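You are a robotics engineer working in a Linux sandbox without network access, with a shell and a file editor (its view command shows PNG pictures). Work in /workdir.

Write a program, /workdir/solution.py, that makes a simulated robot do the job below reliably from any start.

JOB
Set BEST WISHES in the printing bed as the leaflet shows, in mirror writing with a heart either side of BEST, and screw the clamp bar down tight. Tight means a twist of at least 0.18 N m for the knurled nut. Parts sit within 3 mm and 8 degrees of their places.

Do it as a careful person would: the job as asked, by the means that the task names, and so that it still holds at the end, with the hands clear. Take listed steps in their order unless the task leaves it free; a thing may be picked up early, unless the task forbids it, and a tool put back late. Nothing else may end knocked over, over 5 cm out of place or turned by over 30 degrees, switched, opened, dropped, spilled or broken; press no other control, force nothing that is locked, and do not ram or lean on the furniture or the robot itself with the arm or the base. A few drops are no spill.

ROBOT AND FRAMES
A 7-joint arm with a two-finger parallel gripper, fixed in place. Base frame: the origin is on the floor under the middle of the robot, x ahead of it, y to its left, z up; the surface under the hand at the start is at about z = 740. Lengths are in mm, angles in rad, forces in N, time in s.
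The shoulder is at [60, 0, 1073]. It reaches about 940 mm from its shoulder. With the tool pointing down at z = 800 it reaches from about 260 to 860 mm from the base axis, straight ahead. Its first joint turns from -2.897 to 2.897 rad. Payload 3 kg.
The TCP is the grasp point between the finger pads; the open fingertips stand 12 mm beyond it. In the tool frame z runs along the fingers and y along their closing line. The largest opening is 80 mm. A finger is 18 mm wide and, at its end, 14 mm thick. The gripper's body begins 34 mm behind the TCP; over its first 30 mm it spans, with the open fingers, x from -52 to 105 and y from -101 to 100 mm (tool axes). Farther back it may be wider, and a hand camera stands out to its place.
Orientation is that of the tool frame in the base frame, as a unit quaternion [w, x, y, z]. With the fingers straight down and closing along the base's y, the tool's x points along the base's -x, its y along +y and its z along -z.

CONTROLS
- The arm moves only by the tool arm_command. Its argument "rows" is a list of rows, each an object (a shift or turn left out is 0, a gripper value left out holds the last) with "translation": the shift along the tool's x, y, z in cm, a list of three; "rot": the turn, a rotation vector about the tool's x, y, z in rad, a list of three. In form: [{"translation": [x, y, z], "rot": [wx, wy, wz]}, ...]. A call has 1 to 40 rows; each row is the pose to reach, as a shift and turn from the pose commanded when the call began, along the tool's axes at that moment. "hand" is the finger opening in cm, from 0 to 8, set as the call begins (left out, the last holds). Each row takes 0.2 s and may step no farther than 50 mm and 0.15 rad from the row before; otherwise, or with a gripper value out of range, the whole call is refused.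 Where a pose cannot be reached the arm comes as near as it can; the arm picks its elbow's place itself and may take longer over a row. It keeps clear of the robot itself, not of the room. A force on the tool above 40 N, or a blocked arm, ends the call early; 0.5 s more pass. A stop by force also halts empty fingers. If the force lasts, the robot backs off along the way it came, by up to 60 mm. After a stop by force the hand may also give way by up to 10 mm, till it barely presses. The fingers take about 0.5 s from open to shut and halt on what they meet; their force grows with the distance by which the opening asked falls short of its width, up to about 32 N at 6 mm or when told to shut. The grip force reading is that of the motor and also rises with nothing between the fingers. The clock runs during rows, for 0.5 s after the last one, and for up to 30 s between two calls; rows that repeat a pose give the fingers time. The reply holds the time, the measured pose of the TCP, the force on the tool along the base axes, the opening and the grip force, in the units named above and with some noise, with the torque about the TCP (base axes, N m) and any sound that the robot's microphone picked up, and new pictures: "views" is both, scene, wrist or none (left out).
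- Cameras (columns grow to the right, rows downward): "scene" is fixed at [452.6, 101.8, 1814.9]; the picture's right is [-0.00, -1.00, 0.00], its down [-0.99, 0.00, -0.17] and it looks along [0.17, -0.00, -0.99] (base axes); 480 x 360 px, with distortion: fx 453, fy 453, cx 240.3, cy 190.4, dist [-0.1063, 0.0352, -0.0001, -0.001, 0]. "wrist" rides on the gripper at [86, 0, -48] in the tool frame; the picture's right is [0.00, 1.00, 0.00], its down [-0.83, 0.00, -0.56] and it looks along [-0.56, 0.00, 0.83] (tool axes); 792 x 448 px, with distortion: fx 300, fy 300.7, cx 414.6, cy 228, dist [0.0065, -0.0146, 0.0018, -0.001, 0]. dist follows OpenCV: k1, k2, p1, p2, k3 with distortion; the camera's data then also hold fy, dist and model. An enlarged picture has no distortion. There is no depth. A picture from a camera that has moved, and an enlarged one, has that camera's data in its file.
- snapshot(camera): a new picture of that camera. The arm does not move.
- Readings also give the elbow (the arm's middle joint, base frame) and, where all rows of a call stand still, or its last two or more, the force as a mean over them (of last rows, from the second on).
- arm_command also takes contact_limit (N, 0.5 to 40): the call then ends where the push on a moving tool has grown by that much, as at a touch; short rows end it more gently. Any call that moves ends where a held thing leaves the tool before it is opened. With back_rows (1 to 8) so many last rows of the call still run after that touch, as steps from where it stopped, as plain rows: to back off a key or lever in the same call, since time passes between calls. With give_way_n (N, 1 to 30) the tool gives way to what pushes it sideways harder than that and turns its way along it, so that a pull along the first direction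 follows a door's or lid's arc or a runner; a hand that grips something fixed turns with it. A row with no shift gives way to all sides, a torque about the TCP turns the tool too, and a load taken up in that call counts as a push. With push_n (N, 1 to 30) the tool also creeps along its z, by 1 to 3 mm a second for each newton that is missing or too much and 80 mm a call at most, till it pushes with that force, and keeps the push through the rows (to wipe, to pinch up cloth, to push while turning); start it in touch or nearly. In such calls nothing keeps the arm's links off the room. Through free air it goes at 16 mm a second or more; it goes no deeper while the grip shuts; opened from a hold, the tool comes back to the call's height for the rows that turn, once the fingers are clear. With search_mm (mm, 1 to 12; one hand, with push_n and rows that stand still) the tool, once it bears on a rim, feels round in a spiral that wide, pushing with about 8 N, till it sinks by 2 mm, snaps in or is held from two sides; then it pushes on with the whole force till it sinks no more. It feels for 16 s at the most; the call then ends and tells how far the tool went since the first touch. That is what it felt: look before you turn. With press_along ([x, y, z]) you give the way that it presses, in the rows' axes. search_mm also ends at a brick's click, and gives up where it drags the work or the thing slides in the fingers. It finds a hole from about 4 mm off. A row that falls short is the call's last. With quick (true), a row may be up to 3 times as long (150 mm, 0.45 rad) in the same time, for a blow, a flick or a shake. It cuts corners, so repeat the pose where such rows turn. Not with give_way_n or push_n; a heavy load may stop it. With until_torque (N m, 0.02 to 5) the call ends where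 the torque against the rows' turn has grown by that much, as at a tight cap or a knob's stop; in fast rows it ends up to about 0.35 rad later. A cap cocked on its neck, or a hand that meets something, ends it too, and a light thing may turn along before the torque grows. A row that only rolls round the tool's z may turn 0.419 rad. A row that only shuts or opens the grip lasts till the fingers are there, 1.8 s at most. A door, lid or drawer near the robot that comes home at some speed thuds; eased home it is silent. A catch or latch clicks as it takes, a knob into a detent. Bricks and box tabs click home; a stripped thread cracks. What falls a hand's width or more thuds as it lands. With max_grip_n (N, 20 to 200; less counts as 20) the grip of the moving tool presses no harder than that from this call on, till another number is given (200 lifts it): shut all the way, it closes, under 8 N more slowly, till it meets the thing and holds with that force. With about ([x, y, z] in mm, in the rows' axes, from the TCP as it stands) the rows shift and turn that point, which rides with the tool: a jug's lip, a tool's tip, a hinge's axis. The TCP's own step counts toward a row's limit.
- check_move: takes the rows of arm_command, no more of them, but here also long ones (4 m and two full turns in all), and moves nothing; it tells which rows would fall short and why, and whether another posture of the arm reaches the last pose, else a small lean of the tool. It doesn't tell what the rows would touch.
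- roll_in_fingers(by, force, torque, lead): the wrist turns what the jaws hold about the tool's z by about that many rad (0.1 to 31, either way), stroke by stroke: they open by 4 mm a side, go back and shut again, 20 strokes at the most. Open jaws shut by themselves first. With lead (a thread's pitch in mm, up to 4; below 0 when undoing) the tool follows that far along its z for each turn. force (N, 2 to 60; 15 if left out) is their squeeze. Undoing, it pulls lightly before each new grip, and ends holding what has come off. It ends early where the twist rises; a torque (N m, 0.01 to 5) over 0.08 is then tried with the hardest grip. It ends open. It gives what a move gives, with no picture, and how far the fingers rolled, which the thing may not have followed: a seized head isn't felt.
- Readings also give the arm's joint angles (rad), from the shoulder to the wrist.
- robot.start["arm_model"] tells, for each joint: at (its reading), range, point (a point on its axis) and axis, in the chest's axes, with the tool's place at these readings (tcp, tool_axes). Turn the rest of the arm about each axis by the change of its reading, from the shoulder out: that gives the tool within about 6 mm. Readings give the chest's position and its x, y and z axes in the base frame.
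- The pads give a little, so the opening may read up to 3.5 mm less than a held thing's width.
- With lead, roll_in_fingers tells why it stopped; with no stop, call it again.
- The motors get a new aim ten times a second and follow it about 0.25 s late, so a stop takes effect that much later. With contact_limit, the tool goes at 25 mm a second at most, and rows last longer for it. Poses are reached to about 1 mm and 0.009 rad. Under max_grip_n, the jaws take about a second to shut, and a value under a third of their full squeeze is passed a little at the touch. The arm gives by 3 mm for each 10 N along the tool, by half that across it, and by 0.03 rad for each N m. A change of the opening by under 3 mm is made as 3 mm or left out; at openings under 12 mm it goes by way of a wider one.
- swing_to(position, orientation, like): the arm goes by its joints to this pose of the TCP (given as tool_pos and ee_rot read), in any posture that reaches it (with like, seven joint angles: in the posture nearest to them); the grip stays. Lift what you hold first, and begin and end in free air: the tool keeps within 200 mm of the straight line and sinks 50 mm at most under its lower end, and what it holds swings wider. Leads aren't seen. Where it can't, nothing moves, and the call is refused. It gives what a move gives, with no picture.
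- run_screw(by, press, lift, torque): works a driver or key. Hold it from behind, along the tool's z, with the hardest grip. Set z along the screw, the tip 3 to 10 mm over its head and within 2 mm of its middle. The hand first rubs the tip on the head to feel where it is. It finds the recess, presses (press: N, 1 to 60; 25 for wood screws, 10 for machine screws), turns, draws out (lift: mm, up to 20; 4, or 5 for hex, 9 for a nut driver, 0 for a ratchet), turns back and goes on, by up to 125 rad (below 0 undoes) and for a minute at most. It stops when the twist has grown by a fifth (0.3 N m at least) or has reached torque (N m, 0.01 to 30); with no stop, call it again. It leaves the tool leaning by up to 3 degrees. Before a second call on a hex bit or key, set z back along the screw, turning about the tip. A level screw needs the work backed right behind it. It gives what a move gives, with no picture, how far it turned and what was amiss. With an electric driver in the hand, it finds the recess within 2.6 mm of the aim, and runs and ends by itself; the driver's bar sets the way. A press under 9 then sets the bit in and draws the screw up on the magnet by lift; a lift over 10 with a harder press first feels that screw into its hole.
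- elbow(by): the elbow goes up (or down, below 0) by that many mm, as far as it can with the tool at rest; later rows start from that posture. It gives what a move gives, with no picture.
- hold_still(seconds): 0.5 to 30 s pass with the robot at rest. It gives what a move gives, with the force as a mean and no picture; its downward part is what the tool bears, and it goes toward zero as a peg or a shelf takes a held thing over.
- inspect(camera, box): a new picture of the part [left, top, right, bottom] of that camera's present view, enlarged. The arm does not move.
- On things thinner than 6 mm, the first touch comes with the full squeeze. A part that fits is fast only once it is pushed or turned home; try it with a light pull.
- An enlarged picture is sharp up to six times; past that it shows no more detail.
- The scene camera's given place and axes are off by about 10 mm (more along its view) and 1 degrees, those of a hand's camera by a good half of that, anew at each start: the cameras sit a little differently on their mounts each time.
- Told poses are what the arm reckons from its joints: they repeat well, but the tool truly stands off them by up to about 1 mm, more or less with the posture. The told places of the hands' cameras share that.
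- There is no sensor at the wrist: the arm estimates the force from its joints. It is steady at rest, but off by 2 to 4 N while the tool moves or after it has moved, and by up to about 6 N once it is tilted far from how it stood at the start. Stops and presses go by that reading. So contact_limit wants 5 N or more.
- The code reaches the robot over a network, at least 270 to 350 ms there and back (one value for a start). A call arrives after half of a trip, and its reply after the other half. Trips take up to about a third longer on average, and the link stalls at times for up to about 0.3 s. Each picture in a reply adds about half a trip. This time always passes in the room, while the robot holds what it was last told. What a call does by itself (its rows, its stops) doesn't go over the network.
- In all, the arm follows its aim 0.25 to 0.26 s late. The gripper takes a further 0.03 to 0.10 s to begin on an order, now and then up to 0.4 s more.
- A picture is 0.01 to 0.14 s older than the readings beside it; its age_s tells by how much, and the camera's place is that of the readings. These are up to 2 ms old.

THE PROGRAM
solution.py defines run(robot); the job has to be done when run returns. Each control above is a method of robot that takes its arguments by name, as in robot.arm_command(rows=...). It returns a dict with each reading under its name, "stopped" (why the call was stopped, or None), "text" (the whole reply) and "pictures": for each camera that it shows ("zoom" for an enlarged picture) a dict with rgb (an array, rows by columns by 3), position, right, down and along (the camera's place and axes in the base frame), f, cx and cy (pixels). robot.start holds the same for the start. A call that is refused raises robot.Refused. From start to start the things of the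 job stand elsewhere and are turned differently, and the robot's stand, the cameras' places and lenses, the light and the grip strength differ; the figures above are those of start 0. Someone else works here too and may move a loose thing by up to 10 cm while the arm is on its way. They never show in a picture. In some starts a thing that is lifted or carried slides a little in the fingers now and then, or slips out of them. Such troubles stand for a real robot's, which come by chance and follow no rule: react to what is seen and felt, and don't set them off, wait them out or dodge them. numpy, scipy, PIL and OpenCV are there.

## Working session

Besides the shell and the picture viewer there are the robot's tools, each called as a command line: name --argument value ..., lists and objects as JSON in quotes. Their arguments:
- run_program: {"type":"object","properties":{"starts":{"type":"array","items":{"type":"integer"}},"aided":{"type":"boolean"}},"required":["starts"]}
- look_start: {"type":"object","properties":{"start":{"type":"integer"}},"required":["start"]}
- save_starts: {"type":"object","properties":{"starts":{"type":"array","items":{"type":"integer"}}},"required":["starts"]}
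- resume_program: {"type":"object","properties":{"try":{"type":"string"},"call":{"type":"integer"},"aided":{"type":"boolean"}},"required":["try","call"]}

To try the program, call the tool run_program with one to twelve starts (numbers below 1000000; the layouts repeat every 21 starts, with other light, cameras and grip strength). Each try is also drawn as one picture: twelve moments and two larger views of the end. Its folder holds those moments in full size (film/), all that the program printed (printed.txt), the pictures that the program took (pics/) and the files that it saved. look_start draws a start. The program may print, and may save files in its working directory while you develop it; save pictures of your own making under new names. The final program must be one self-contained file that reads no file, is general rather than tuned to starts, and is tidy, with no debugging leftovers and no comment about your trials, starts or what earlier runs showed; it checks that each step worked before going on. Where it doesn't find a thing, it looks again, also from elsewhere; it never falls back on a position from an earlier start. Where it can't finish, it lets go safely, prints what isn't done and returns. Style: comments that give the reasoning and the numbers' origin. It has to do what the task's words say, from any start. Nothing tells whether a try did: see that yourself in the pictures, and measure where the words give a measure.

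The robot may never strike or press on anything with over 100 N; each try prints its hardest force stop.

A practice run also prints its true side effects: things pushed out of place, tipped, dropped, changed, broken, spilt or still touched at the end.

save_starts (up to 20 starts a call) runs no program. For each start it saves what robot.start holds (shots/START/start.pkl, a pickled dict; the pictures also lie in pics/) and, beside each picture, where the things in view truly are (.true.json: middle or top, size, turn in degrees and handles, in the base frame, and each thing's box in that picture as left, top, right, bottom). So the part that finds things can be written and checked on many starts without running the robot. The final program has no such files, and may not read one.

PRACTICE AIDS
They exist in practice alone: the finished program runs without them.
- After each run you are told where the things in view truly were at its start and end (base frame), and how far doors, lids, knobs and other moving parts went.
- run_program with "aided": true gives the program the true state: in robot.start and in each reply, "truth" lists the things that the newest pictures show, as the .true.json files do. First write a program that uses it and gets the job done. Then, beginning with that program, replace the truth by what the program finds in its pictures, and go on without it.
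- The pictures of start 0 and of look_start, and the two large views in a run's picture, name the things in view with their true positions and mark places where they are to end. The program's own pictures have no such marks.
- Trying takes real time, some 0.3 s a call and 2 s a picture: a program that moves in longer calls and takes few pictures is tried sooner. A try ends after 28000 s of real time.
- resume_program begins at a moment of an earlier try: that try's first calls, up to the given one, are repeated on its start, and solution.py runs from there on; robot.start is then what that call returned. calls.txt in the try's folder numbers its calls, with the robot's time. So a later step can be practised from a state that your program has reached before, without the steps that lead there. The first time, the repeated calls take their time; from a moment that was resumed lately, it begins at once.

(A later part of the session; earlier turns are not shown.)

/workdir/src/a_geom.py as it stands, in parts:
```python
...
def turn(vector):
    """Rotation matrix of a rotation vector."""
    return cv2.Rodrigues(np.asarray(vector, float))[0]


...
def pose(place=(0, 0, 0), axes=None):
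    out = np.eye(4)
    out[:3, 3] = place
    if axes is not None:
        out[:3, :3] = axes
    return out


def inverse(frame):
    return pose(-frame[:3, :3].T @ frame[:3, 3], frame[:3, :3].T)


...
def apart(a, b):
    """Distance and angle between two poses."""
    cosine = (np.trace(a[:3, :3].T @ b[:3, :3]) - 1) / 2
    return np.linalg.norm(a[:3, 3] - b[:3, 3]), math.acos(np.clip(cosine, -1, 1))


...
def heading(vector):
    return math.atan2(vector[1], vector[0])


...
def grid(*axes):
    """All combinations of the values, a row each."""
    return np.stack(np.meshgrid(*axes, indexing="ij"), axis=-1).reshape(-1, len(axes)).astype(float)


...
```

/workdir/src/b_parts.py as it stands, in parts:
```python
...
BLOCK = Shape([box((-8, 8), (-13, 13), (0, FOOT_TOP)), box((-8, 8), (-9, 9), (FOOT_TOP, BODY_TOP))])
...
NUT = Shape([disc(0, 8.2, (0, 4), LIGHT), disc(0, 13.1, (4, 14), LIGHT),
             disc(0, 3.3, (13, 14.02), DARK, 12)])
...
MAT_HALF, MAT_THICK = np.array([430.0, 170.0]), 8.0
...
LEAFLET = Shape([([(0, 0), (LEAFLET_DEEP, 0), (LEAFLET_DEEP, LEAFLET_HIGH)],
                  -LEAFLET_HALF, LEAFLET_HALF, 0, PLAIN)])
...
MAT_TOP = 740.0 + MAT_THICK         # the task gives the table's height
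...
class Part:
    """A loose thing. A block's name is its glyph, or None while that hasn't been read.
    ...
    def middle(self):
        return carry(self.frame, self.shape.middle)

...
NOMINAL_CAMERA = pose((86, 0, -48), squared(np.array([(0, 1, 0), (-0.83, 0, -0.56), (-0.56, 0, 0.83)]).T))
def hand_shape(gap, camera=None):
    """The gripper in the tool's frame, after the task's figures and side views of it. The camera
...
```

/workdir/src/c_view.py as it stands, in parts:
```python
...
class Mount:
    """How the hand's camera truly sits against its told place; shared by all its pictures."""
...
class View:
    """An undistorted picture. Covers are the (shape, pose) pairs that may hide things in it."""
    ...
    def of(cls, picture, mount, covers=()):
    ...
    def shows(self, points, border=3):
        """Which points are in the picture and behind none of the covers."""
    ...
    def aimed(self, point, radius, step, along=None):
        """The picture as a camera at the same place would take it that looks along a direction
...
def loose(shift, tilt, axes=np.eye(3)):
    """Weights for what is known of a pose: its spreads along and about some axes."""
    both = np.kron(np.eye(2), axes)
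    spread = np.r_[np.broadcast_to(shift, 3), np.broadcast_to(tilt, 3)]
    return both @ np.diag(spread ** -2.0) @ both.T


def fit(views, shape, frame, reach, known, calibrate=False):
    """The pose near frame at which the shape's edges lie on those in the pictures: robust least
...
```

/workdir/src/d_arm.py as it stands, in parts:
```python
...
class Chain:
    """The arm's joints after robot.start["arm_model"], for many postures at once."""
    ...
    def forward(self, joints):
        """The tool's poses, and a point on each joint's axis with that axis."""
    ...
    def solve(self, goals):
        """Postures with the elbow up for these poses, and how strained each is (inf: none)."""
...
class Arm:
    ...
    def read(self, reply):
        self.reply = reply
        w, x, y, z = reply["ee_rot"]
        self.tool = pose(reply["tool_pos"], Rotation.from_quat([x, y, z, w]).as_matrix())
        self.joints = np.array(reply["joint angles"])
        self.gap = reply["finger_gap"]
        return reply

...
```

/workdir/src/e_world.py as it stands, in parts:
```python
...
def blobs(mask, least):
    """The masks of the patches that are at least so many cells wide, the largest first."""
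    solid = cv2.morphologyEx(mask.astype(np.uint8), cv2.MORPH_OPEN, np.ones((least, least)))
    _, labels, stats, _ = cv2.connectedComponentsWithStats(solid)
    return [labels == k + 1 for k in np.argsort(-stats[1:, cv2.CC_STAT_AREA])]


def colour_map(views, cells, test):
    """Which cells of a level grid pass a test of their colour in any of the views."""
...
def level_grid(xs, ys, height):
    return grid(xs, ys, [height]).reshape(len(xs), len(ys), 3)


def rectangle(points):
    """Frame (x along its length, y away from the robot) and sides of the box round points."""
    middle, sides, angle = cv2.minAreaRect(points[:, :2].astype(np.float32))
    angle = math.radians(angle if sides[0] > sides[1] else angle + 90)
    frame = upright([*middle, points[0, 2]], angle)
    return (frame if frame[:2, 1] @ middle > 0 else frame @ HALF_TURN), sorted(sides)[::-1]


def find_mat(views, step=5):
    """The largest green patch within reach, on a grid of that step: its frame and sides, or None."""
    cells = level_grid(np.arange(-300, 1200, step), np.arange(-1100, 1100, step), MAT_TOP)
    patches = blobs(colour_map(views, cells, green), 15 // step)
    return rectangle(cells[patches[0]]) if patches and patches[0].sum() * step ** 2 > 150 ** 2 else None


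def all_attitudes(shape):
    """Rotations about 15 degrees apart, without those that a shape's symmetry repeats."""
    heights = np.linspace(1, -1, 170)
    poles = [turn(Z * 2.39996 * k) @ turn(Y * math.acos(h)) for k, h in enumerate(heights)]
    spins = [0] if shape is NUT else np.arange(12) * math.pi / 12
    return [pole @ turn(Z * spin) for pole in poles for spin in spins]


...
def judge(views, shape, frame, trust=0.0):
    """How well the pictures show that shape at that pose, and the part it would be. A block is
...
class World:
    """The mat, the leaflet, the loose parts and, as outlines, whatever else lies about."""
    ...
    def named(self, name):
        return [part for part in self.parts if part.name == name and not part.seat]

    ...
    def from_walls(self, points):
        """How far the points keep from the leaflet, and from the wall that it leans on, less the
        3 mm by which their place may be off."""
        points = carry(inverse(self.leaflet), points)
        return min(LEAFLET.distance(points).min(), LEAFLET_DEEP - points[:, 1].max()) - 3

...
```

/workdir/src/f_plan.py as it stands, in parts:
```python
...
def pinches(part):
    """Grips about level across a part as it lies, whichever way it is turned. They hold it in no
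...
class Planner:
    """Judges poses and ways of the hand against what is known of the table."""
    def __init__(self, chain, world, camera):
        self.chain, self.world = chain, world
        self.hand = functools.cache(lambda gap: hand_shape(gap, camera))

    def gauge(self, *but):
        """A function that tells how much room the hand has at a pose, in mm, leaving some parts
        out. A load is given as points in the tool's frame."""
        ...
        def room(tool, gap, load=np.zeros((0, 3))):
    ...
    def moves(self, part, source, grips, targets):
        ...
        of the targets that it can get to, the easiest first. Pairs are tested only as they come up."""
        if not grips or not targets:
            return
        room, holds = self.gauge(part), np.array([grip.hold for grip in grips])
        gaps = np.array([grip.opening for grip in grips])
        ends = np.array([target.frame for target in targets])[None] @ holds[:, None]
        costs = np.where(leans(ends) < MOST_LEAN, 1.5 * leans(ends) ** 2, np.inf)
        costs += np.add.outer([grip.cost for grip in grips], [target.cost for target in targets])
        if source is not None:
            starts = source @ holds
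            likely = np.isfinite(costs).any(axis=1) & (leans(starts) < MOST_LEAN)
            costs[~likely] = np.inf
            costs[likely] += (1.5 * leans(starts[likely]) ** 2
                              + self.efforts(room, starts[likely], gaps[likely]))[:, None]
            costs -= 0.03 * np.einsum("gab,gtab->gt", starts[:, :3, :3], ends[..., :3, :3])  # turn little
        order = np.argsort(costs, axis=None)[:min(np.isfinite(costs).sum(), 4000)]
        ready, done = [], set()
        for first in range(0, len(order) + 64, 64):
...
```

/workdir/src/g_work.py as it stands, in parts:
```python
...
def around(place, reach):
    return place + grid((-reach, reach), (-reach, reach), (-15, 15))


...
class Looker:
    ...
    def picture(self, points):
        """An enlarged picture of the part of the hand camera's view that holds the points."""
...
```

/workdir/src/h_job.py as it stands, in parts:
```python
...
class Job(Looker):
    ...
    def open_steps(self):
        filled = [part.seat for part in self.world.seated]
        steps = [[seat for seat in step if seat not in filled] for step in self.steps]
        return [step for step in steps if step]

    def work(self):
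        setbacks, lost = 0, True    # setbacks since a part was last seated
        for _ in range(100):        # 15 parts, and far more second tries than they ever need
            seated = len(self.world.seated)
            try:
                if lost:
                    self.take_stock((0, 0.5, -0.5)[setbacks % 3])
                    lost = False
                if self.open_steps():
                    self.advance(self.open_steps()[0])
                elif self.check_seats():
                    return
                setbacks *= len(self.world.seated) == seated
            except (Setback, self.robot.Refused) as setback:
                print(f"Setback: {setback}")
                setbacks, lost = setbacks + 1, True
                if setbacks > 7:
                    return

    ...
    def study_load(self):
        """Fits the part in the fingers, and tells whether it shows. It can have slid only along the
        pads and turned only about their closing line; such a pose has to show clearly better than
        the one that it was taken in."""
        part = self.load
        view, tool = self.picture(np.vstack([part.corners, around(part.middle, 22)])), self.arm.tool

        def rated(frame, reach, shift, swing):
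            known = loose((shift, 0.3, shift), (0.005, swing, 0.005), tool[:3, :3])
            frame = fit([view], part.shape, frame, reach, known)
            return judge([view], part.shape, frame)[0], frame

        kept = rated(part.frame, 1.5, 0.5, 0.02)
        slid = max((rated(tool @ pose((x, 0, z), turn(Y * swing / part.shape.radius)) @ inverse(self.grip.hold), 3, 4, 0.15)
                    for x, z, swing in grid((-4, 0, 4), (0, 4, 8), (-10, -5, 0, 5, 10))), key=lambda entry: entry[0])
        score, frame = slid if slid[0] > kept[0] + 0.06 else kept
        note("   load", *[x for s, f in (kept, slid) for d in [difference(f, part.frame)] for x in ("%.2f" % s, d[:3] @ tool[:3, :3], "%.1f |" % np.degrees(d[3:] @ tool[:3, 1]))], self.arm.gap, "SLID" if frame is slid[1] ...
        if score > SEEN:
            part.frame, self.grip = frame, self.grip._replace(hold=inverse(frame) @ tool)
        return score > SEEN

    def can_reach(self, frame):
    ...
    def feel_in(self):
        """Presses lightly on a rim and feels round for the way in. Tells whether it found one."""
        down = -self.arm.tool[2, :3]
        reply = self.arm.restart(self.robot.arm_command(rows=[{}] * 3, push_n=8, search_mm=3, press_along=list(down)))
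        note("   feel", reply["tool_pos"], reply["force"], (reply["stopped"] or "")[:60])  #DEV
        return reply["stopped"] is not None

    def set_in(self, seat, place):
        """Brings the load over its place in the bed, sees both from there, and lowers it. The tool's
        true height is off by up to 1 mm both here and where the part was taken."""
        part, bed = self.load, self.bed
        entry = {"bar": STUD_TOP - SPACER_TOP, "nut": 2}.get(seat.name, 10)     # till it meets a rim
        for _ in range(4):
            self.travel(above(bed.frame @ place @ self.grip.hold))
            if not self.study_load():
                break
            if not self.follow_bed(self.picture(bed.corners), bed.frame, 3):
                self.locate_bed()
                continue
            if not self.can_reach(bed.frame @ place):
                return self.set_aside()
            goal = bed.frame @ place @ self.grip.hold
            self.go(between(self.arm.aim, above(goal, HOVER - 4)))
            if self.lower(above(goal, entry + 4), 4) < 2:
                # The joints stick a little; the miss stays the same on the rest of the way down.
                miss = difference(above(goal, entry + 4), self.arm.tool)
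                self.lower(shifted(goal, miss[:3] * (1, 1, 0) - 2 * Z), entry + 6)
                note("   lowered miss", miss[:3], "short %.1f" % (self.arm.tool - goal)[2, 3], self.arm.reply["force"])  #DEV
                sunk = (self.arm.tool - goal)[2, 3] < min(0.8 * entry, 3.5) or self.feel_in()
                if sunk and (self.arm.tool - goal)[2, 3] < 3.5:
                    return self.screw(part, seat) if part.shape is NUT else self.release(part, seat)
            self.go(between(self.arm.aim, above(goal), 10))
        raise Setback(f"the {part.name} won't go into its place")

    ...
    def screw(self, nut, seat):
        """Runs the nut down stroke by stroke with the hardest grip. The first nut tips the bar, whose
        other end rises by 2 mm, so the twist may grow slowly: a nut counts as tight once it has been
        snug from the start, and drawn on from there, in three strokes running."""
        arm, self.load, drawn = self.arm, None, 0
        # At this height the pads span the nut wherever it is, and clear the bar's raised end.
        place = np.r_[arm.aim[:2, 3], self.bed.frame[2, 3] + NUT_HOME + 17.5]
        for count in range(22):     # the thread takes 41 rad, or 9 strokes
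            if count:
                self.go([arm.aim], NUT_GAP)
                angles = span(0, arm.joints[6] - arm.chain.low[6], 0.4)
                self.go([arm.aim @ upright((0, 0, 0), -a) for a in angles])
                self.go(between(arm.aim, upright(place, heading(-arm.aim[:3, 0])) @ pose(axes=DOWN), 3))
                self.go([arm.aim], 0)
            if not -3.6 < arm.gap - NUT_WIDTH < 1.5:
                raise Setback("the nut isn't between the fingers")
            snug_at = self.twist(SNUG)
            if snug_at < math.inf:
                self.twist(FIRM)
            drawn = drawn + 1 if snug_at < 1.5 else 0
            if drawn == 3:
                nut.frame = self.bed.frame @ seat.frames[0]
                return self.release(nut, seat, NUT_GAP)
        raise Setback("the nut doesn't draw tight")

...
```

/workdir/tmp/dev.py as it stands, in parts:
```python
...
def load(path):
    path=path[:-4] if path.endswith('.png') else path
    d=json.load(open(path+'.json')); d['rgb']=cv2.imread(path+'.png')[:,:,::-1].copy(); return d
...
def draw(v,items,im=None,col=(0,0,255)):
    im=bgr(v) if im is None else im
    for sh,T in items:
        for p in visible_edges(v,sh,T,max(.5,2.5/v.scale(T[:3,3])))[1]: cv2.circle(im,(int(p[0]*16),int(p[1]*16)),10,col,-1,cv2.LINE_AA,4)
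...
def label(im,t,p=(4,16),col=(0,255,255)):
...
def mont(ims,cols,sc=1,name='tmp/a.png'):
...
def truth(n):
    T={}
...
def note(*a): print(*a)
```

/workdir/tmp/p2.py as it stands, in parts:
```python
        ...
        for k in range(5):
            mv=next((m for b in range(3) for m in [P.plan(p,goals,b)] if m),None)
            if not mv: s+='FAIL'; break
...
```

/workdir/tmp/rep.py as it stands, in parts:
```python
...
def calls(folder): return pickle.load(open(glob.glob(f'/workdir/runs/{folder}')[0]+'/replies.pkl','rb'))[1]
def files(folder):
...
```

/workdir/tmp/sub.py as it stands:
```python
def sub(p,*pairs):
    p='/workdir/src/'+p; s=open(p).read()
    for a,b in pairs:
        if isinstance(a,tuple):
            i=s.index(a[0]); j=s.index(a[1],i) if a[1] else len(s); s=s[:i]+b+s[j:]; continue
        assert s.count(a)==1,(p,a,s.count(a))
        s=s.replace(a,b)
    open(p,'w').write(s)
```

```bash
cd /workdir && for s in 6 11; do echo == $s; grep -E "^found|^## call|^move heart|hover.*heart|hover None" runs/026_start$s/log.txt | cut -c1-260 | head -16; done; echo == 10; sed -n '/^move nut/,$p' runs/026_start10/log.txt | grep -v twist | cut -c1-190; for s in 6 10 11 12; do echo == $s; grep twist runs/026_start$s/log.txt | awk '{printf "%s:%s%s ", $2,$3,($4=="True"?"!":"")}'; echo; done
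```

```text
== 6
found bed(715,150) bar(515,79) W(433,177) E(631,199) R(636,-40) S(577,192) S(541,293) nut(625,534) N(775,400) I(797,452) E(797,194) heart(741,309) S(764,-56) O(706,-100) T(841,-87) H(753,-166) nut(711,-182) heart(692,-65) B(629,475) strangers []
move heart [740.6 309.3 763. ] w18/27 [ 0.   0.  28.5] lean 0>0 seat t=100
   hover None -0.03 [-2.8 -8.1  0. ] 7.9 deg [10.8 13.8  0. ]
## call 48 Setback: the heart isn't where it was
found bed(715,150) bar(515,79) nut(711,-182) E(631,199) heart(694,-66) R(636,-41) S(577,192) H(756,-166) S(541,292) nut(623,533) N(776,399) I(798,453) heart(808,356) S(764,-56) O(704,-100) B(629,475) E(797,195) T(840,-86) W(432,178) strangers []
move heart [693.5 -65.8 763. ] w18/27 [ 0.   0.  28.5] lean 0>0 seat t=197
   hover heart 0.66 [-1.1  0.5  0. ] 0.5 deg [0.4 7.5 9.3]
move heart [808.1 355.6 763. ] w18/27 [-2.7  0.  28. ] lean 23>22 seat t=378
   hover heart 0.68 [-1.6  0.6  0. ] 0.9 deg [ 0.4 11.1 14.7]
## call 514 The type is set and the clamp bar is screwed down.
## call 514 cpu 83 calls 514
== 11
found bed(763,201) bar(528,169) W(516,6) T(715,-256) R(686,-40) S(578,-30) heart(660,341) S(579,422) E(741,352) I(743,422) nut(691,548) B(807,448) N(827,399) E(817,356) S(745,1) O(756,-101) H(766,-148) heart(828,-64) nut(771,-226) strangers []
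move heart [659.5 340.9 763. ] w18/27 [ 0.   0.  28.5] lean 0>0 seat t=82
## call 43 Setback: the heart isn't where it was
found bed(763,201) bar(528,169) S(581,422) heart(585,354) T(715,-256) H(766,-146) S(577,-29) nut(771,-225) O(757,-101) S(746,2) R(686,-41) heart(829,-63) E(739,353) I(742,424) E(818,357) N(828,399) nut(692,548) B(807,448) W(516,6) strangers []
move heart [585.  354.3 763. ] w18/27 [ 0.   0.  28.5] lean 0>0 seat t=158
   hover heart 0.71 [-1.   0.2  0. ] 1.2 deg [0.2 7.4 9.4]
move heart [829.  -63.4 763. ] w18/27 [ 0.   0.  28.5] lean 0>0 seat t=330
   hover heart 0.73 [-1.3  0.1  0.1] 0.5 deg [0.4 7.8 9.2]
## call 172 Setback: the heart has left the fingers
found bed(763,201) bar(528,169) S(578,-29) H(766,-145) R(685,-39) nut(772,-224) S(746,2) O(757,-100) W(516,5) I(742,423) heart(814,118) N(828,399) nut(691,548) E(817,356) strangers []
move heart [813.6 117.9 763. ] w18/27 [ 1.4  0.  31.9] lean 7>7 seat t=402
   hover heart 0.36 [-1.4  9.4 -0. ] 2.4 deg [1.7 4.8 3.6]
## call 204 Setback: the heart isn't where it was
found bed(763,201) bar(528,169) S(578,-29) W(517,6) R(685,-39) H(765,-146) S(745,3) nut(771,-225) E(817,357) I(742,423) nut(690,549) N(827,399) O(756,-101) heart(808,121) strangers []
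move heart [807.8 121.  770.9] w16/25 [ 0.   4.  28.5] lean 0>0 stop t=485
   hover heart 0.76 [ 0.1 -0.7  0. ] 0.3 deg [ 0.7 12.3  9.3]
== 10
move nut [737.7 496.5 755. ] w26.2/35 [-3.6 -2.1 19.2] lean 23>23 stop t=515
   hover nut 0.81 [ 0.5 -0.3  0.1] 5.7 deg [0 0 0]
   clasp 24.8 [-0.1 -0.1 -0.1]
   load 0.68 [-0.2 -0.1 -0.7] -0.3 | 0.68 [ 0.5 -0.1 -1.2] -0.1 | 24.8 
move nut [598.9 290.1 755. ] w26.2/35 [ 0.   0.  14.5] lean 0>0 seat t=539
   hover nut 0.71 [0.4 0.6 0.1] 4.8 deg [0 0 0]
   clasp 25.2 [ 0.2  0.  -0.7]
   load 0.80 [ 0.  -0.1 -0.7] -0.5 | 0.81 [ 0.6 -0.2 -1.1] -0.3 | 25.2 
   bed 0.67 [-0.2 -0.4  0. ] 0.0 deg 
   stop stopped in row 5: the force on the tool changed by as much as was asked; th [0.2, -1.5, 1.4]
   lowered miss [-0.8 -0.6  0.2] short 0.5 [0.2, -1.5, 1.4]
   bed 0.85 [ 0.2 -0.9 -0. ] 0.1 deg 
   home nut 0.80 [-0.3 -0.   0.3] [0 0 0] 
move nut [ 819.9 -197.4  755. ] w26.2/35 [ 0.   0.  14.5] lean 0>0 seat t=778
   hover nut 0.78 [-1.2 -0.2  0.1] 3.0 deg [0 0 0]
   clasp 25.2 [0.5 0.4 0. ]
   stop stopped in row 6: the held thing left the tool; the commanded pose is now t [-1.7, -0.1, -0.2]
## call 362 Setback: the nut has left the fingers
   bed 0.68 [ 0.7  1.2 -0.1] -0.1 deg 
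   stud 0.09 [743.9 227.  773.8]
   elbow -0.64 -> -0.64 6 None
found bed(711,144) R(634,-88) O(706,-150) nut(779,-189) N(777,351) strangers []
move nut [ 778.6 -189.5  755. ] w26.2/35 [ 0.   0.  14.5] lean 0>0 seat t=844
   hover nut 0.64 [-0.9 -3.2 -0.1] 2.7 deg [0 0 0]
   clasp 25.2 [ 0.  -0.1 -0. ]
   stop stopped in row 8: the held thing left the tool; the commanded pose is now t [-0.7, -1.2, 0.8]
## call 398 Setback: the nut has left the fingers
   bed 0.70 [ 0.2 -0.3  0. ] 0.0 deg 
   stud 0.09 [743.5 226.9 774. ]
   elbow -0.75 -> -0.75 3 None
found bed(710,144) R(635,-87) O(705,-149) nut(764,-37) N(775,352) strangers []
move nut [764.4 -36.9 755. ] w26.2/35 [ 0.   0.  14.5] lean 0>0 seat t=916
   hover nut 0.64 [ 0.9 -2.3 -0.1] 0.6 deg [0 0 0]
   clasp 24.8 [-0.2 -0.5  0.4]
   load 0.54 [ 0.1 -0.   0.5] -1.2 | 0.60 [-1.6 -0.1  2.3] 0.0 | 24.8 
   bed 0.76 [0.2 0.7 0.1] -0.1 deg 
   lowered miss [-0.6 -0.1 -0.2] short 0.6 [-2.3, -0.1, 4.5]
## call 446 Setback: the nut isn't between the fingers
   bed 0.71 [-0.3 -0.3 -0.2] 0.1 deg 
   stud 0.09 [743.6 226.9 774.3]
   elbow -0.75 -> -0.74 5 None
   elbow -0.63 -> -0.63 6 None
found bed(711,144) R(635,-90) N(776,349) nut(749,282) O(705,-151) strangers []
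move nut [749.3 281.8 755. ] w26.2/35 [ 0.   0.  14.5] lean 0>0 seat t=1023
   hover nut 0.81 [ 0.8 -0.5  0.1] 1.9 deg [0 0 0]
   clasp 24.8 [ 0.  -0.1 -0.4]
   load 0.71 [-0.2 -0.  -0.8] -0.5 | 0.72 [-0.2 -0.1 -0.9] -0.8 | 24.8 
   bed 0.72 [0.3 0.3 0.1] -0.1 deg 
   stop stopped in row 5: the force on the tool changed by as much as was asked; th [-2.0, 0.3, 0.7]
   lowered miss [-0.5 -0.2  0.7] short 0.2 [-2.0, 0.3, 0.7]
   bed 0.62 [ 0.9 -0.5 -0. ] 0.4 deg 
   home nut 0.74 [-0.7 -0.   0.8] [0 0 0] 
   bed 0.73 [-1.  -0.5 -0. ] -0.2 deg 
## call 557 The type is set and the clamp bar is screwed down.
## call 557 cpu 83 calls 557
== 6
0.3:2.8 0.3:4.4 0.3:4.4 0.3:4.4 0.3:4.4 0.3:4.4 0.3:4.4 0.3:4.4 0.3:2.0! 0.5:2.7 0.3:0.5! 0.5:3.9 0.3:2.1! 0.5:2.6 0.3:0.3! 0.5:4.2 0.3:0.4! 0.5:4.1 0.3:0.4! 0.5:4.0 0.3:2.3 0.3:4.5 0.3:4.5 0.3:4.5 0.3:4.5 0.3:4.5 0.3:1.9! 0.5:2.8 0.3:0.2! 0.5:0.3! 0.3:0.6! 0.5:4.4 0.3:0.0! 0.5:4.5 
== 10
0.3:2.6! 0.5:1.7 0.3:4.2 0.3:0.6! 0.5:3.8 0.3:4.3 0.3:1.5! 0.5:3.0 0.3:4.2 0.3:1.4! 0.5:3.1 0.3:4.2 0.3:0.7! 0.5:2.5! 0.3:0.1! 0.5:0.5! 0.3:0.1! 0.5:4.6 0.3:2.3 0.3:2.4 0.3:4.6 0.3:4.6 0.3:4.6 0.3:4.0! 0.5:1.0 0.3:4.6 0.3:0.6! 0.5:4.1 0.3:0.1! 0.5:0.7! 0.3:0.5! 0.5:0.1! 
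== 11
0.3:1.9 0.3:4.5 0.3:4.6 0.3:4.6 0.3:4.6 0.3:4.6 0.3:4.6 0.3:4.6 0.3:2.7! 0.5:1.1! 0.3:0.6! 0.5:4.0 0.3:0.2! 0.5:4.4 0.3:0.1! 0.5:4.5 0.3:1.0 0.3:4.7 0.3:4.7 0.3:4.7 0.3:4.8 0.3:4.8 0.3:2.5! 0.5:2.5 0.3:0.3! 0.5:4.5 0.3:0.1! 0.5:0.6! 0.3:0.0! 0.5:5.1 
== 12
0.3:2.4 0.3:4.5 0.3:3.0! 0.5:1.8 0.3:4.5 0.3:4.6 0.3:4.6 0.3:4.6 0.3:0.6! 0.5:4.0 0.3:1.7! 0.5:3.0 0.3:0.6! 0.5:4.0 0.3:0.3! 0.5:4.3 0.3:0.4! 0.5:4.2 0.3:2.4 0.3:2.5! 0.5:2.4 0.3:4.8 0.3:0.9! 0.5:4.0 0.3:4.8 0.3:4.8 0.3:0.3! 0.5:4.6 0.3:0.1! 0.5:4.8 0.3:1.0! 0.5:3.9 
```

```bash
cd /workdir/tmp && python - <<'E'
from sub import sub
sub('e_world.py',
(('def find_mat(','def all_attitudes('),'''def find_mat(views, step=5):
    """The frame and sides of the largest green patch within reach, on a grid of that step; or None.
    The bed and the bar may cut the mat in two, so patches that fit within its size are joined."""
    cells = level_grid(np.arange(-300, 1200, step), np.arange(-1100, 1100, step), MAT_TOP)
    mat = np.zeros(cells.shape[:2], bool)
    for patch in blobs(colour_map(views, cells, green), 15 // step):
        fits = np.less(rectangle(cells[mat | patch])[1], 2 * MAT_HALF + 40).all()
        if patch.sum() * step ** 2 > 120 ** 2 and (fits or not mat.any()):
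            mat |= patch
    return rectangle(cells[mat]) if mat.any() else None


'''))
sub('f_plan.py',
('''        self.hand = functools.cache(lambda gap: hand_shape(gap, camera))

    def gauge''','''        self.hand = functools.cache(lambda gap: hand_shape(gap, camera))
        self.whim, self.dice = 0.0, np.random.default_rng(0)    # chance costs, to get out of a rut

    def gauge'''),
('''        if source is not None:
            starts''','''        costs += self.whim * np.add.outer(self.dice.random(len(grips)), self.dice.random(len(targets)))
        if source is not None:
            starts'''))
sub('h_job.py',
('''                if self.open_steps():
                    self.advance''','''                self.planner.whim = max(setbacks - 2, 0)
                if self.open_steps():
                    self.advance'''),
(('''        """Fits the part in the fingers''','''        note("   load"'''),'''        """Fits the part in the fingers, and tells whether it shows. It can have slid only along the
        pads and turned only about their closing line. Such a pose has to show better than the one
        that it was taken in, and the more so the more it is turned: a turn that hides a shaded
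        face gains up to 0.5 a rad by that alone."""
        part = self.load
        view, tool = self.picture(np.vstack([part.corners, around(part.middle, 22)])), self.arm.tool

        def rated(frame, reach, shift, swing):
            known = loose((shift, 0.3, shift), (0.005, swing, 0.005), tool[:3, :3])
            frame = fit([view], part.shape, frame, reach, known)
            return judge([view], part.shape, frame)[0], frame

        def merit(entry):
            return entry[0] - 0.7 * apart(entry[1], part.frame)[1]

        kept = rated(part.frame, 1.5, 0.5, 0.02)
        slid = max((rated(tool @ pose((x, 0, z), turn(Y * swing / part.shape.radius)) @ inverse(self.grip.hold), 3, 4, 0.15)
                    for x, z, swing in grid((-4, 0, 4), (0, 4, 8), (-10, -5, 0, 5, 10))), key=merit)
        score, frame = slid if merit(slid) > merit(kept) + 0.04 else kept
'''),
('''        part, bed = self.load, self.bed
        entry''','''        part, bed, taken = self.load, self.bed, self.grip.hold
        entry'''),
('''                sunk = (self.arm.tool - goal)[2, 3] < min(0.8 * entry, 3.5) or self.feel_in()
''','''                # How far a nut has slid in the fingers is less sure than its rim is high.
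                sure = part.shape is not NUT or apart(taken, self.grip.hold)[0] < 1.8
                sunk = sure and (self.arm.tool - goal)[2, 3] < min(0.8 * entry, 3.5) or self.feel_in()
'''),
('''        for count in range(22):     # the thread takes 41 rad, or 9 strokes
''','''        for count in range(24):
'''),
('''            if drawn == 3:
''','''            if drawn >= 3 and count >= 11:      # the thread takes 41 rad, or up to ten strokes
'''))
E
cat > t13.py <<'E'
exec(open('dev.py').read())
import rep
F=rep.files('026_start9'); C=rep.calls('026_start9'); m=Mount()
def V(n): return View.of(dict(C[n-1][2]['pictures']['zoom'],rgb=cv2.imread(F[n])[:,:,::-1].copy()),m)
r=find_mat([V(2)]); print(r[0][:3,3],r[1]); r=find_mat([V(2)],2); print(r[0][:3,3],r[1])
for n in range(23):
    st=pickle.load(open(f'/workdir/shots/{n}/start.pkl','rb'))
    t=time.time(); r=find_mat([View.of(p,m) for p in st['pictures'].values()]); print(n,r[0][:2,3],'%.1f'%np.degrees(heading(r[0][:3,1])),np.round(r[1]),'%.2f'%(time.time()-t))
E
python t13.py
```

```text
[649.98 196.5  748.  ] [883.305908203125, 346.09796142578125]
[650.65 195.91 748.  ] [883.9541015625, 346.4116516113281]
0 [703.74  80.28] 2.6 [881. 341.] 0.05
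1 [660.78  66.55] -0.8 [882. 361.] 0.04
2 [665. 100.] -0.0 [870. 340.] 0.04
3 [662.5 145. ] -0.0 [860. 345.] 0.05
4 [662.5 157.5] -0.0 [885. 355.] 0.05
5 [571.25 493.75] 45.0 [845. 354.] 0.05
6 [672.77 175.  ] -0.6 [894. 365.] 0.05
7 [647.5 150. ] -0.0 [840. 345.] 0.05
8 [657.5 145. ] -0.0 [860. 345.] 0.05
9 [651.55 195.83] 0.7 [896. 362.] 0.06
10 [652.5  97.5] -0.0 [855. 335.] 0.05
11 [712.5 145. ] -0.0 [850. 345.] 0.05
12 [702.5 100. ] -0.0 [860. 345.] 0.06
13 [663.66 118.44] -0.4 [865. 343.] 0.17
14 [667.5  47.5] -0.0 [855. 345.] 0.12
15 [717.16 115.7 ] 1.5 [883. 364.] 0.14
16 [642.5  45. ] -0.0 [870. 335.] 0.14
17 [655.63 159.3 ] -0.4 [871. 348.] 0.12
18 [700.5 109. ] 0.9 [862. 338.] 0.12
19 [695.85  49.89] 1.0 [867. 348.] 0.04
20 [627.5  92.5] -0.0 [855. 355.] 0.04
21 [714.42  83.83] 1.8 [874. 342.] 0.09
22 [671.02  57.98] -1.3 [857. 361.] 0.10
```

```bash
cd /workdir/tmp; sed -i 's/range(3)/range(4)/' p2.py; cat p2.py; cat p4.py; time python p2.py 20
```

```text
from dev import *
worlds=pickle.load(open('worlds.pkl','rb'))
FAR=("heart","T","S","E","B","heart"); NEAR=("S","E","H","S","I","W")
seats=[(n,pose(((k-2.5)*PITCH,y,PLATE))) for row,y in((FAR,ROW),(NEAR,-ROW)) for k,n in list(enumerate(row))[::-1]]+[('bar',pose((0,0,SPACER_TOP)))]+[('nut',pose((s*STUD,0,STUD_TOP-2))) for s in(1,-1)]
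for n in map(int,sys.argv[1:]) if len(sys.argv)>1 else SETS:
    st=pickle.load(open(f'../shots/{n}/start.pkl','rb')); ch=Chain(st)
    mat,parts,cloth,ms=worlds[n]; W=World(mat); W.parts=[Part(*p) for p in parts]; W.cloth=cloth
    for p in W.parts:
        if p.name is None: p.name='H'
    tool=pose(st['tool_pos'],DOWN); w=st['pictures']['wrist']; w0,x0,y0,z0=st['ee_rot']; tool[:3,:3]=Rotation.from_quat([x0,y0,z0,w0]).as_matrix()
    cam=inverse(tool)@pose(w['position'],squared(np.array([w['right'],w['down'],w['along']]).T))@ms
    P=Planner(ch,W,cam); bed=W.parts[0]; t0=time.time(); q=np.array(st['joint angles']); out=[]
    hs=P.hardship(bed.frame); bp=P.better_place(bed) if hs>.75 else None; print('hard',hs,None if bp is None else (inverse(bed.frame)@bp)[:2]); bed.frame=bed.frame if bp is None else bp; hand=P.hand(40)
    tools=[bed.frame@pose((x,y,z),turn(Z*a)@DOWN) for x,y,z,A in[(-49,ROW,33,(0,np.pi)),(49,ROW,33,(0,np.pi)),(-STUD,0,37,np.arange(12)*np.pi/6),(STUD,0,37,np.arange(12)*np.pi/6)] for a in A]
    print('==',n,'walls %.0f'%min(W.from_walls(carry(t,hand.wire)) for t in tools),'strain',ch.solve(tools)[1][[0,1,2,3,4,16]])
    def go(goal,gap,load=None):
        global tool,q
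        path=P.route(tool,q,goal,gap,load)
        if path is None: out.append('NOROUTE'); q=ch.solve([goal])[0][0]
        else:
            q=ch.follow(q,path)[-1]; q2=ch.solve([goal])[0][0]
            if abs(q[2]-q2[2])>.35: q=q2; out.append('e')
        tool=goal
    for name,f in seats:
        c=[p for p in W.named(name) if not p.seat]
        if not c: continue
        p=c[0]; spins={'H':2,'I':2,'bar':2,'nut':12}.get(name,1)
        goals=[Target(g,0,None) for g in [bed.frame@f@upright((0,0,0),2*np.pi*k/spins) for k in range(spins)]]
        s=name+':'
        for k in range(5):
            mv=next((m for b in range(4) for m in [P.plan(p,goals,b)] if m),None)
            if not mv: s+='FAIL'; break
            g,t=mv; a=p.frame@g.hold; b=t.frame@g.hold
            s+='(w%s/%d %d>%d)'%(g.width,g.opening,np.degrees(leans(a)),np.degrees(leans(b))) if leans(a)>.01 or t.rest is not None else ''
            go(above(a),g.opening); go(above(b),g.width or 20,(p,g.hold))
            p.frame=t.frame if t.rest is None else t.rest
            if t.rest is None: p.seat=1; break
        if s!=name+':': out.append(s)
    print('  ',' '.join(out),'%.0fs'%(time.time()-t0))
from dev import *
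worlds=pickle.load(open('worlds.pkl','rb'))
for n,nm in ((5,'I'),(20,None)):
    st=pickle.load(open(f'../shots/{n}/start.pkl','rb')); ch=Chain(st)
    mat,parts,cloth,ms=worlds[n]; W=World(mat); W.parts=[Part(*p) for p in parts]; W.cloth=cloth
    P=Planner(ch,W,NOMINAL_CAMERA@ms); p=W.named(nm)[0]
    print(n,p.middle,sorted((round(np.linalg.norm(o.middle-p.middle)),str(o.name)) for o in W.parts)[:4]); print((inverse(mat)@p.frame)[:3])
    G=grips_of(BLOCK); room=P.gauge(p); T=np.array([p.frame@g.hold for g in G]); ok=leans(T)<MOST_LEAN
    G=[g for g,o in zip(G,ok) if o]; T=T[ok]
    R=np.array([room(t,g.opening) for t,g in zip(T,G)]); Q,S=ch.solve(T); L=P.links_clear(Q)
    for w in(18,16,26,32):
        k=np.array([g.width==w for g in G]); 
        print(' w',w,k.sum(),'room>2',(k&(R>2)).sum(),'ik',(k&np.isfinite(S)).sum(),'both',(k&(R>2)&np.isfinite(S)).sum(),'links',(k&(R>2)&np.isfinite(S)&L).sum())
        i=np.nonzero(k&np.isfinite(S))[0]; i=i[np.argsort(-R[i])][:4]
        for j in i: print('     room %.1f strain %.2f lean %.0f'%(R[j],S[j],np.degrees(leans(T[j]))),L[j],G[j].hold[:3,3],G[j].hold[:3,2],'cam z %.0f'%(T[j][:3,:3]@(86,0,-48))[2])
hard 0.3389991 None
== 20 walls 9 strain [0.77 0.   0.49 0.   0.91 0.4 ]
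   e e e e e e H:FAIL E:(w18/27 7>7) S:(w16/25 0>0) bar:(w11.3/16 0>0) e e nut:(w26.2/35 15>15) e 13s
real	0m13.882s
user	0m11.375s
sys	0m0.760s
```

look_start --start 20

```text
clock: 0.0
tool_pos: [464.0, -143.1, 1027.9]
ee_rot: [0.001, 0.0, 1.0, 0.0]
force: [0.0, 0.0, 0.0]
moment: [0.0, 0.0, 0.0]
finger_gap: 79.9
gripper_force: 0.1
joint angles: [0.066, -0.332, -0.398, 2.517, -0.157, 0.935, -0.218]
elbow: [31.1, -34.0, 1397.1]
chest position: [-0.0, -0.1, 1072.9]
chest axes: [[1.0, 0.0, 0.0], [0.0, 1.0, 0.0], [0.0, 0.0, 1.0]]
pictures: runs/027_start20/pics/000_scene.png, runs/027_start20/pics/000_wrist.png
```

View /workdir/runs/027_start20/pics/000_wrist.png

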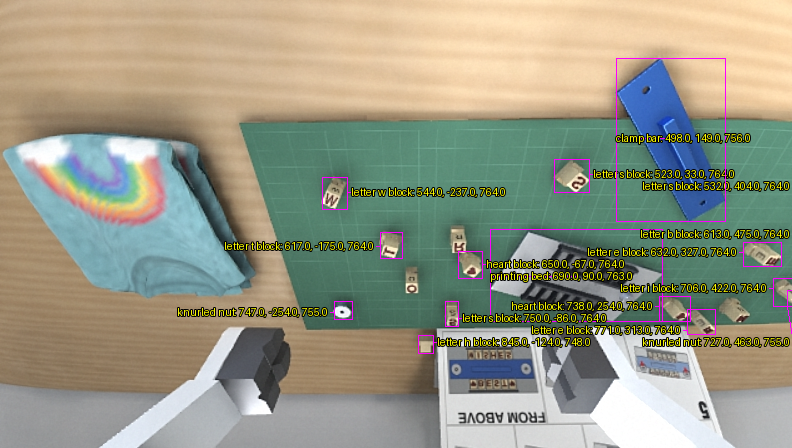

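```bash
cd /workdir/tmp && sed -i "s/for n,nm in ((5,'I'),(20,None))/for n,nm in ((20,None),)/" p4.py && python p4.py; python - <<'E'
from dev import *
for t in truth(20): print(t['name'],t['centre'],t.get('size'),t.get('turn'))
import glob; print(sorted(glob.glob('/workdir/runs/012_start20/pics/*.png'))[-8:])
E
```

```text
20 [ 846.01 -123.32  747.97] [(0, 'None'), (104, 'S'), (163, 'nut'), (167, 'O')]
[[ -0.    -1.    -0.02 229.2 ]
 [  0.    -0.02   1.   193.69]
 [ -1.    -0.     0.     0.21]]
 w 18 264 room>2 0 ik 58 both 0 links 0
     room -2.7 strain 0.34 lean 30 False [-7.03  0.   26.68] [0.87 0.   0.5 ] cam z 85
     room -3.8 strain 0.01 lean 22 False [-6.3   0.   27.55] [0.92 0.   0.38] cam z 11
     room -3.8 strain 0.33 lean 22 False [-6.3   0.   27.55] [0.92 0.   0.38] cam z 77
     room -4.5 strain 0.00 lean 15 False [-5.45  0.   28.32] [0.97 0.   0.26] cam z 24
 w 16 0 room>2 0 ik 0 both 0 links 0
 w 26 550 room>2 0 ik 264 both 0 links 0
     room -0.1 strain 0.23 lean 37 True [-7.99  0.    3.91] [0.79 0.   0.61] cam z 90
     room -0.3 strain 0.20 lean 45 True [-7.78  0.    2.88] [0.71 0.   0.71] cam z 95
     room -0.5 strain 0.00 lean 15 False [-6.76  0.    3.19] [0.97 0.   0.26] cam z 24
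     room -0.5 strain 0.28 lean 15 False [-6.76  0.    3.19] [0.97 0.   0.26] cam z 69
 w 32 340 room>2 1 ik 77 both 0 links 0
     room -0.6 strain 0.80 lean 15 False [-6.76  1.81 16.  ] [ 0.97 -0.26  0.  ] cam z 69
     room -0.7 strain 0.88 lean 8 False [-5.9   8.85 16.  ] [ 0.99 -0.13  0.  ] cam z 59
     room -2.5 strain 0.80 lean 30 False [-7.09  8.71 16.  ] [ 0.87 -0.5   0.  ] cam z 85
     room -2.7 strain 0.84 lean 30 False [-7.03 -5.18 16.  ] [ 0.87 -0.5   0.  ] cam z 85
printing bed [690.0, 90.0, 763.0] [220.0, 108.0, 31.0] None
heart block [650.0, -67.0, 764.0] [16.0, 26.0, 32.0] None
letter b block [613.0, 475.0, 764.0] [16.0, 26.0, 32.0] None
letter e block [632.0, 327.0, 764.0] [16.0, 26.0, 32.0] None
letter s block [523.0, 33.0, 764.0] [16.0, 26.0, 32.0] None
letter t block [617.0, -175.0, 764.0] [16.0, 26.0, 32.0] None
heart block [738.0, 254.0, 764.0] [16.0, 26.0, 32.0] None
letter w block [544.0, -237.0, 764.0] [16.0, 26.0, 32.0] None
letter i block [706.0, 422.0, 764.0] [16.0, 26.0, 32.0] None
letter s block [750.0, -86.0, 764.0] [16.0, 26.0, 32.0] None
letter h block [845.0, -124.0, 748.0] [16.0, 26.0, 32.0] None
letter e block [771.0, 313.0, 764.0] [16.0, 26.0, 32.0] None
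letter s block [532.0, 404.0, 764.0] [16.0, 26.0, 32.0] None
clamp bar [498.0, 149.0, 756.0] [212.0, 44.0, 17.0] None
knurled nut [727.0, 463.0, 755.0] [26.0, 26.0, 14.0] None
knurled nut [747.0, -254.0, 755.0] [26.0, 26.0, 14.0] None
['/workdir/runs/012_start20/pics/032_zoom.png', '/workdir/runs/012_start20/pics/035_zoom.png', '/workdir/runs/012_start20/pics/037_zoom.png', '/workdir/runs/012_start20/pics/040_zoom.png', '/workdir/runs/012_start20/pics/042_zoom.png', '/workdir/runs/012_start20/pics/045_zoom.png', '/workdir/runs/012_start20/pics/047_zoom.png', '/workdir/runs/012_start20/pics/048_wrist.png']
```

```bash
cd /workdir/tmp && python - <<'E'
from dev import *
worlds=pickle.load(open('worlds.pkl','rb')); mat,parts,cloth,ms=worlds[20]; W=World(mat); m=Mount(); m.shift=ms
H=[Part(*p) for p in parts if p[0] is None][0]
ims=[]
for f in sorted(glob.glob('/workdir/runs/012_start20/pics/*.png'))[2:]:
    v=View.of(load(f),m)
    if v.shows(H.middle[None],30)[0]:
        d=np.linalg.norm(v.eye-H.middle); print(f[-12:],round(d))
        if d<480:
            s=v.aimed(H.middle+Z*20,90,0.4); ims.append(label(draw(s,[(LEAFLET,W.leaflet),(BLOCK,H.frame)]),f[-12:]))
mont(ims[-6:],3)
E
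```

```text
01_wrist.png 640
002_zoom.png 639
042_zoom.png 436
045_zoom.png 213
48_wrist.png 618
```

View /workdir/tmp/a.png

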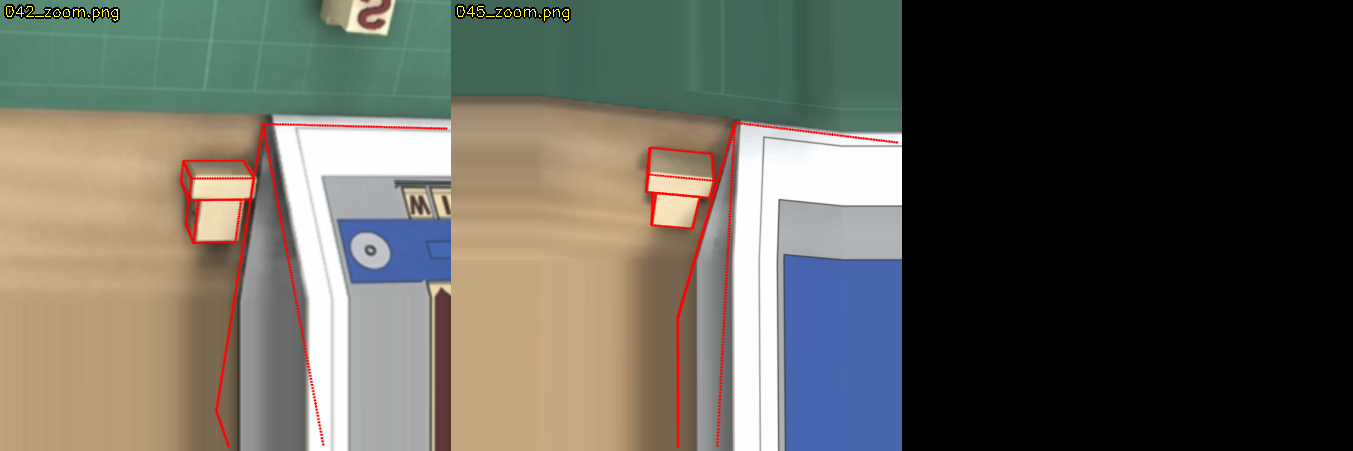

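```bash
cd /workdir/tmp && cat > p5.py <<'E'
from dev import *
worlds=pickle.load(open('worlds.pkl','rb')); n=20
st=pickle.load(open(f'../shots/{n}/start.pkl','rb')); ch=Chain(st)
mat,parts,cloth,ms=worlds[n]; W=World(mat); W.parts=[Part(*p) for p in parts]; W.cloth=cloth
P=Planner(ch,W,NOMINAL_CAMERA@ms); p=W.named(None)[0]; room=P.gauge(p)
print(ch.low,ch.high, mat[:3,3],np.degrees(heading(mat[:3,1])))
G=pinches(p); T=np.array([p.frame@g.hold for g in G]); print(len(G))
R=np.array([room(t,g.opening) for t,g in zip(T,G)]); k=np.nonzero(R>-1)[0]; Q,S=ch.solve(T[k])
pts=ch.forward(Q)[1]; balls=np.stack([(pts[:,3]+pts[:,4])/2,pts[:,4],pts[:,6]],axis=1)
print(len(k),np.isfinite(S).sum())
for j in sorted(range(len(k)),key=lambda j:(-np.isfinite(S[j])*100-R[k[j]]))[:25]:
    t=inverse(mat)@T[k[j]]
    print('room %.1f strain %.2f'%(R[k[j]],S[j]),'balls',[round(W.from_walls(b[None])) for b in balls[j]],'tcp',t[:3,3],'y',t[:3,1],'z',t[:3,2],'x',t[:3,0],'open %.0f'%G[k[j]].opening,Q[j][[3,5,6]])
E
python p5.py
```

```text
[-2.79 -1.66 -2.79  0.74 -2.79 -0.51 -3.58] [2.79 1.66 2.79 2.97 2.79 3.05 2.01] [634.43 102.96 748.12] 0.7269993540487225
8424
233 91Traceback (most recent call last):
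  File "/workdir/tmp/p5.py", line 11, in <module>
    for j in sorted(range(len(k)),key=lambda j:(-np.isfinite(S[j])*100-R[k[j]]))[:25]:
             ~~~~~~^^^^^^^^^^^^^^^^^^^^^^^^^^^^^^^^^^^^^^^^^^^^^^^^^^^^^^^^^^^^^
  File "/workdir/tmp/p5.py", line 11, in <lambda>
    for j in sorted(range(len(k)),key=lambda j:(-np.isfinite(S[j])*100-R[k[j]]))[:25]:
                                                ^^^^^^^^^^^^^^^^^^
TypeError: The numpy boolean negative, the `-` operator, is not supported, use the `~` operator or the logical_not function instead.
```

```bash
cd /workdir/tmp && sed -i 's/-np.isfinite(S\[j\])\*100/-100*np.isfinite(S[j])/' p5.py && python p5.py
```

```text
[-2.79 -1.66 -2.79  0.74 -2.79 -0.51 -3.58] [2.79 1.66 2.79 2.97 2.79 3.05 2.01] [634.43 102.96 748.12] 0.7269993540487225
8424
233 91
room 2.7 strain 0.01 balls [374, 181, 47] tcp [228.5  205.72  14.47] y [-0.01 -0.98 -0.2 ] z [-0.25  0.2  -0.95] x [ 0.97  0.04 -0.24] open 40 [ 1.06  0.81 -2.04]
room 2.7 strain 0.01 balls [374, 181, 47] tcp [228.5  205.72  14.47] y [0.01 0.98 0.2 ] z [-0.25  0.2  -0.95] x [-0.97 -0.04  0.24] open 40 [1.06 0.81 1.1 ]
room 0.9 strain 0.00 balls [376, 183, 48] tcp [234.63 205.87  13.33] y [-0.01 -0.98 -0.2 ] z [-0.12  0.2  -0.97] x [ 0.99  0.01 -0.12] open 40 [ 1.1   0.73 -1.93]
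room 0.9 strain 0.00 balls [376, 183, 48] tcp [234.63 205.87  13.33] y [0.01 0.98 0.2 ] z [-0.12  0.2  -0.97] x [-0.99 -0.01  0.12] open 40 [1.1  0.73 1.22]
room 0.7 strain 0.22 balls [369, 178, 53] tcp [230.32 205.7   14.41] y [-0.01 -0.98 -0.2 ] z [-0.36  0.19 -0.91] x [ 0.93  0.06 -0.36] open 40 [ 0.97  0.92 -2.14]
room 0.7 strain 0.22 balls [368, 178, 53] tcp [230.32 205.7   14.41] y [0.01 0.98 0.2 ] z [-0.36  0.19 -0.91] x [-0.93 -0.06  0.36] open 40 [0.97 0.92 1.  ]
room -0.0 strain 0.03 balls [374, 180, 44] tcp [228.67 207.43   8.24] y [ 0.49 -0.87 -0.  ] z [ 0.51  0.29 -0.81] x [0.71 0.4  0.59] open 44 [ 1.22  0.59 -1.5 ]
room -0.0 strain 0.66 balls [397, 202, 68] tcp [227.27 207.37   8.24] y [0.97 0.25 0.  ] z [-0.14  0.57 -0.81] x [-0.2   0.78  0.59] open 35 [ 1.4   0.12 -3.45]
room -0.0 strain 0.01 balls [358, 162, 31] tcp [228.24 208.02   8.24] y [ 0.25 -0.97 -0.  ] z [ 0.57  0.15 -0.81] x [0.79 0.2  0.59] open 41 [ 1.05  0.85 -1.37]
room -0.0 strain 0.05 balls [384, 192, 55] tcp [229.3  207.09   8.24] y [ 0.7  -0.72 -0.  ] z [ 0.42  0.41 -0.81] x [0.58 0.56 0.59] open 44 [ 1.32  0.34 -1.72]
room -0.0 strain 0.09 balls [387, 200, 63] tcp [229.98 207.07   8.24] y [ 0.86 -0.51 -0.  ] z [ 0.3   0.5  -0.81] x [0.41 0.7  0.59] open 41 [ 1.41  0.09 -2.23]
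room -0.0 strain 0.03 balls [389, 201, 68] tcp [230.56 207.33   8.24] y [ 0.96 -0.27 -0.  ] z [ 0.16  0.56 -0.81] x [0.22 0.78 0.59] open 37 [ 1.45 -0.02 -2.9 ]
room -0.0 strain 0.24 balls [393, 202, 69] tcp [229.24 207.82   8.24] y [ 1.   -0.01 -0.  ] z [ 0.01  0.59 -0.81] x [0.01 0.81 0.59] open 33 [ 1.45 -0.01 -3.34]
room -0.0 strain 0.02 balls [382, 189, 56] tcp [228.5  207.04   8.24] y [0.72 0.7  0.  ] z [-0.41  0.42 -0.81] x [-0.57  0.58  0.59] open 44 [1.19 0.64 1.47]
room -0.0 strain 0.11 balls [369, 179, 66] tcp [229.14 207.33   8.24] y [0.51 0.86 0.  ] z [-0.5   0.3  -0.81] x [-0.7   0.41  0.59] open 44 [1.01 0.89 1.35]
room -0.1 strain 0.49 balls [362, 172, 47] tcp [231.52 206.13  13.86] y [-0.85 -0.48  0.2 ] z [-0.29  0.12 -0.95] x [ 0.43 -0.87 -0.24] open 43 [ 0.88  0.99 -0.91]
room -0.1 strain 0.06 balls [392, 198, 63] tcp [233.11 206.03  14.05] y [ 0.94 -0.27 -0.2 ] z [-0.08  0.4  -0.91] x [0.32 0.88 0.36] open 39 [ 1.33  0.36 -3.29]
room -0.1 strain 0.02 balls [392, 198, 63] tcp [233.11 206.03  14.05] y [-0.94  0.27  0.2 ] z [-0.08  0.4  -0.91] x [-0.32 -0.88 -0.36] open 39 [ 1.33  0.36 -0.15]
room -0.1 strain 0.00 balls [373, 178, 43] tcp [222.58 207.12  13.24] y [-0.27 -0.94 -0.2 ] z [ 0.17  0.16 -0.97] x [ 0.95 -0.29  0.12] open 45 [ 1.12  0.71 -1.27]
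room -0.1 strain 0.39 balls [372, 178, 43] tcp [222.58 207.12  13.24] y [0.27 0.94 0.2 ] z [ 0.17  0.16 -0.97] x [-0.95  0.29 -0.12] open 45 [1.12 0.7  1.83]
room -0.1 strain 0.00 balls [381, 187, 52] tcp [233.58 204.02  13.23] y [-0.27 -0.94 -0.2 ] z [-0.07  0.23 -0.97] x [ 0.96 -0.24 -0.12] open 45 [ 1.17  0.65 -1.62]
room -0.1 strain 0.00 balls [381, 187, 52] tcp [233.58 204.02  13.23] y [0.27 0.94 0.2 ] z [-0.07  0.23 -0.97] x [-0.96  0.24  0.12] open 45 [1.17 0.65 1.52]
room -0.2 strain 0.78 balls [356, 169, 56] tcp [230.99 208.69  14.71] y [-0.7  -0.68  0.2 ] z [-0.39  0.14 -0.91] x [ 0.6  -0.72 -0.36] open 46 [ 0.78  1.06 -1.21]
room -0.2 strain 1.39 balls [355, 169, 56] tcp [230.99 208.69  14.71] y [ 0.7   0.68 -0.2 ] z [-0.39  0.14 -0.91] x [-0.6   0.72  0.36] open 46 [0.78 1.08 1.9 ]
room -0.2 strain 0.00 balls [383, 188, 52] tcp [227.95 201.55  13.  ] y [-0.85 -0.48 -0.2 ] z [ 0.11  0.21 -0.97] x [ 0.51 -0.85 -0.12] open 43 [ 1.22  0.61 -0.59]
```

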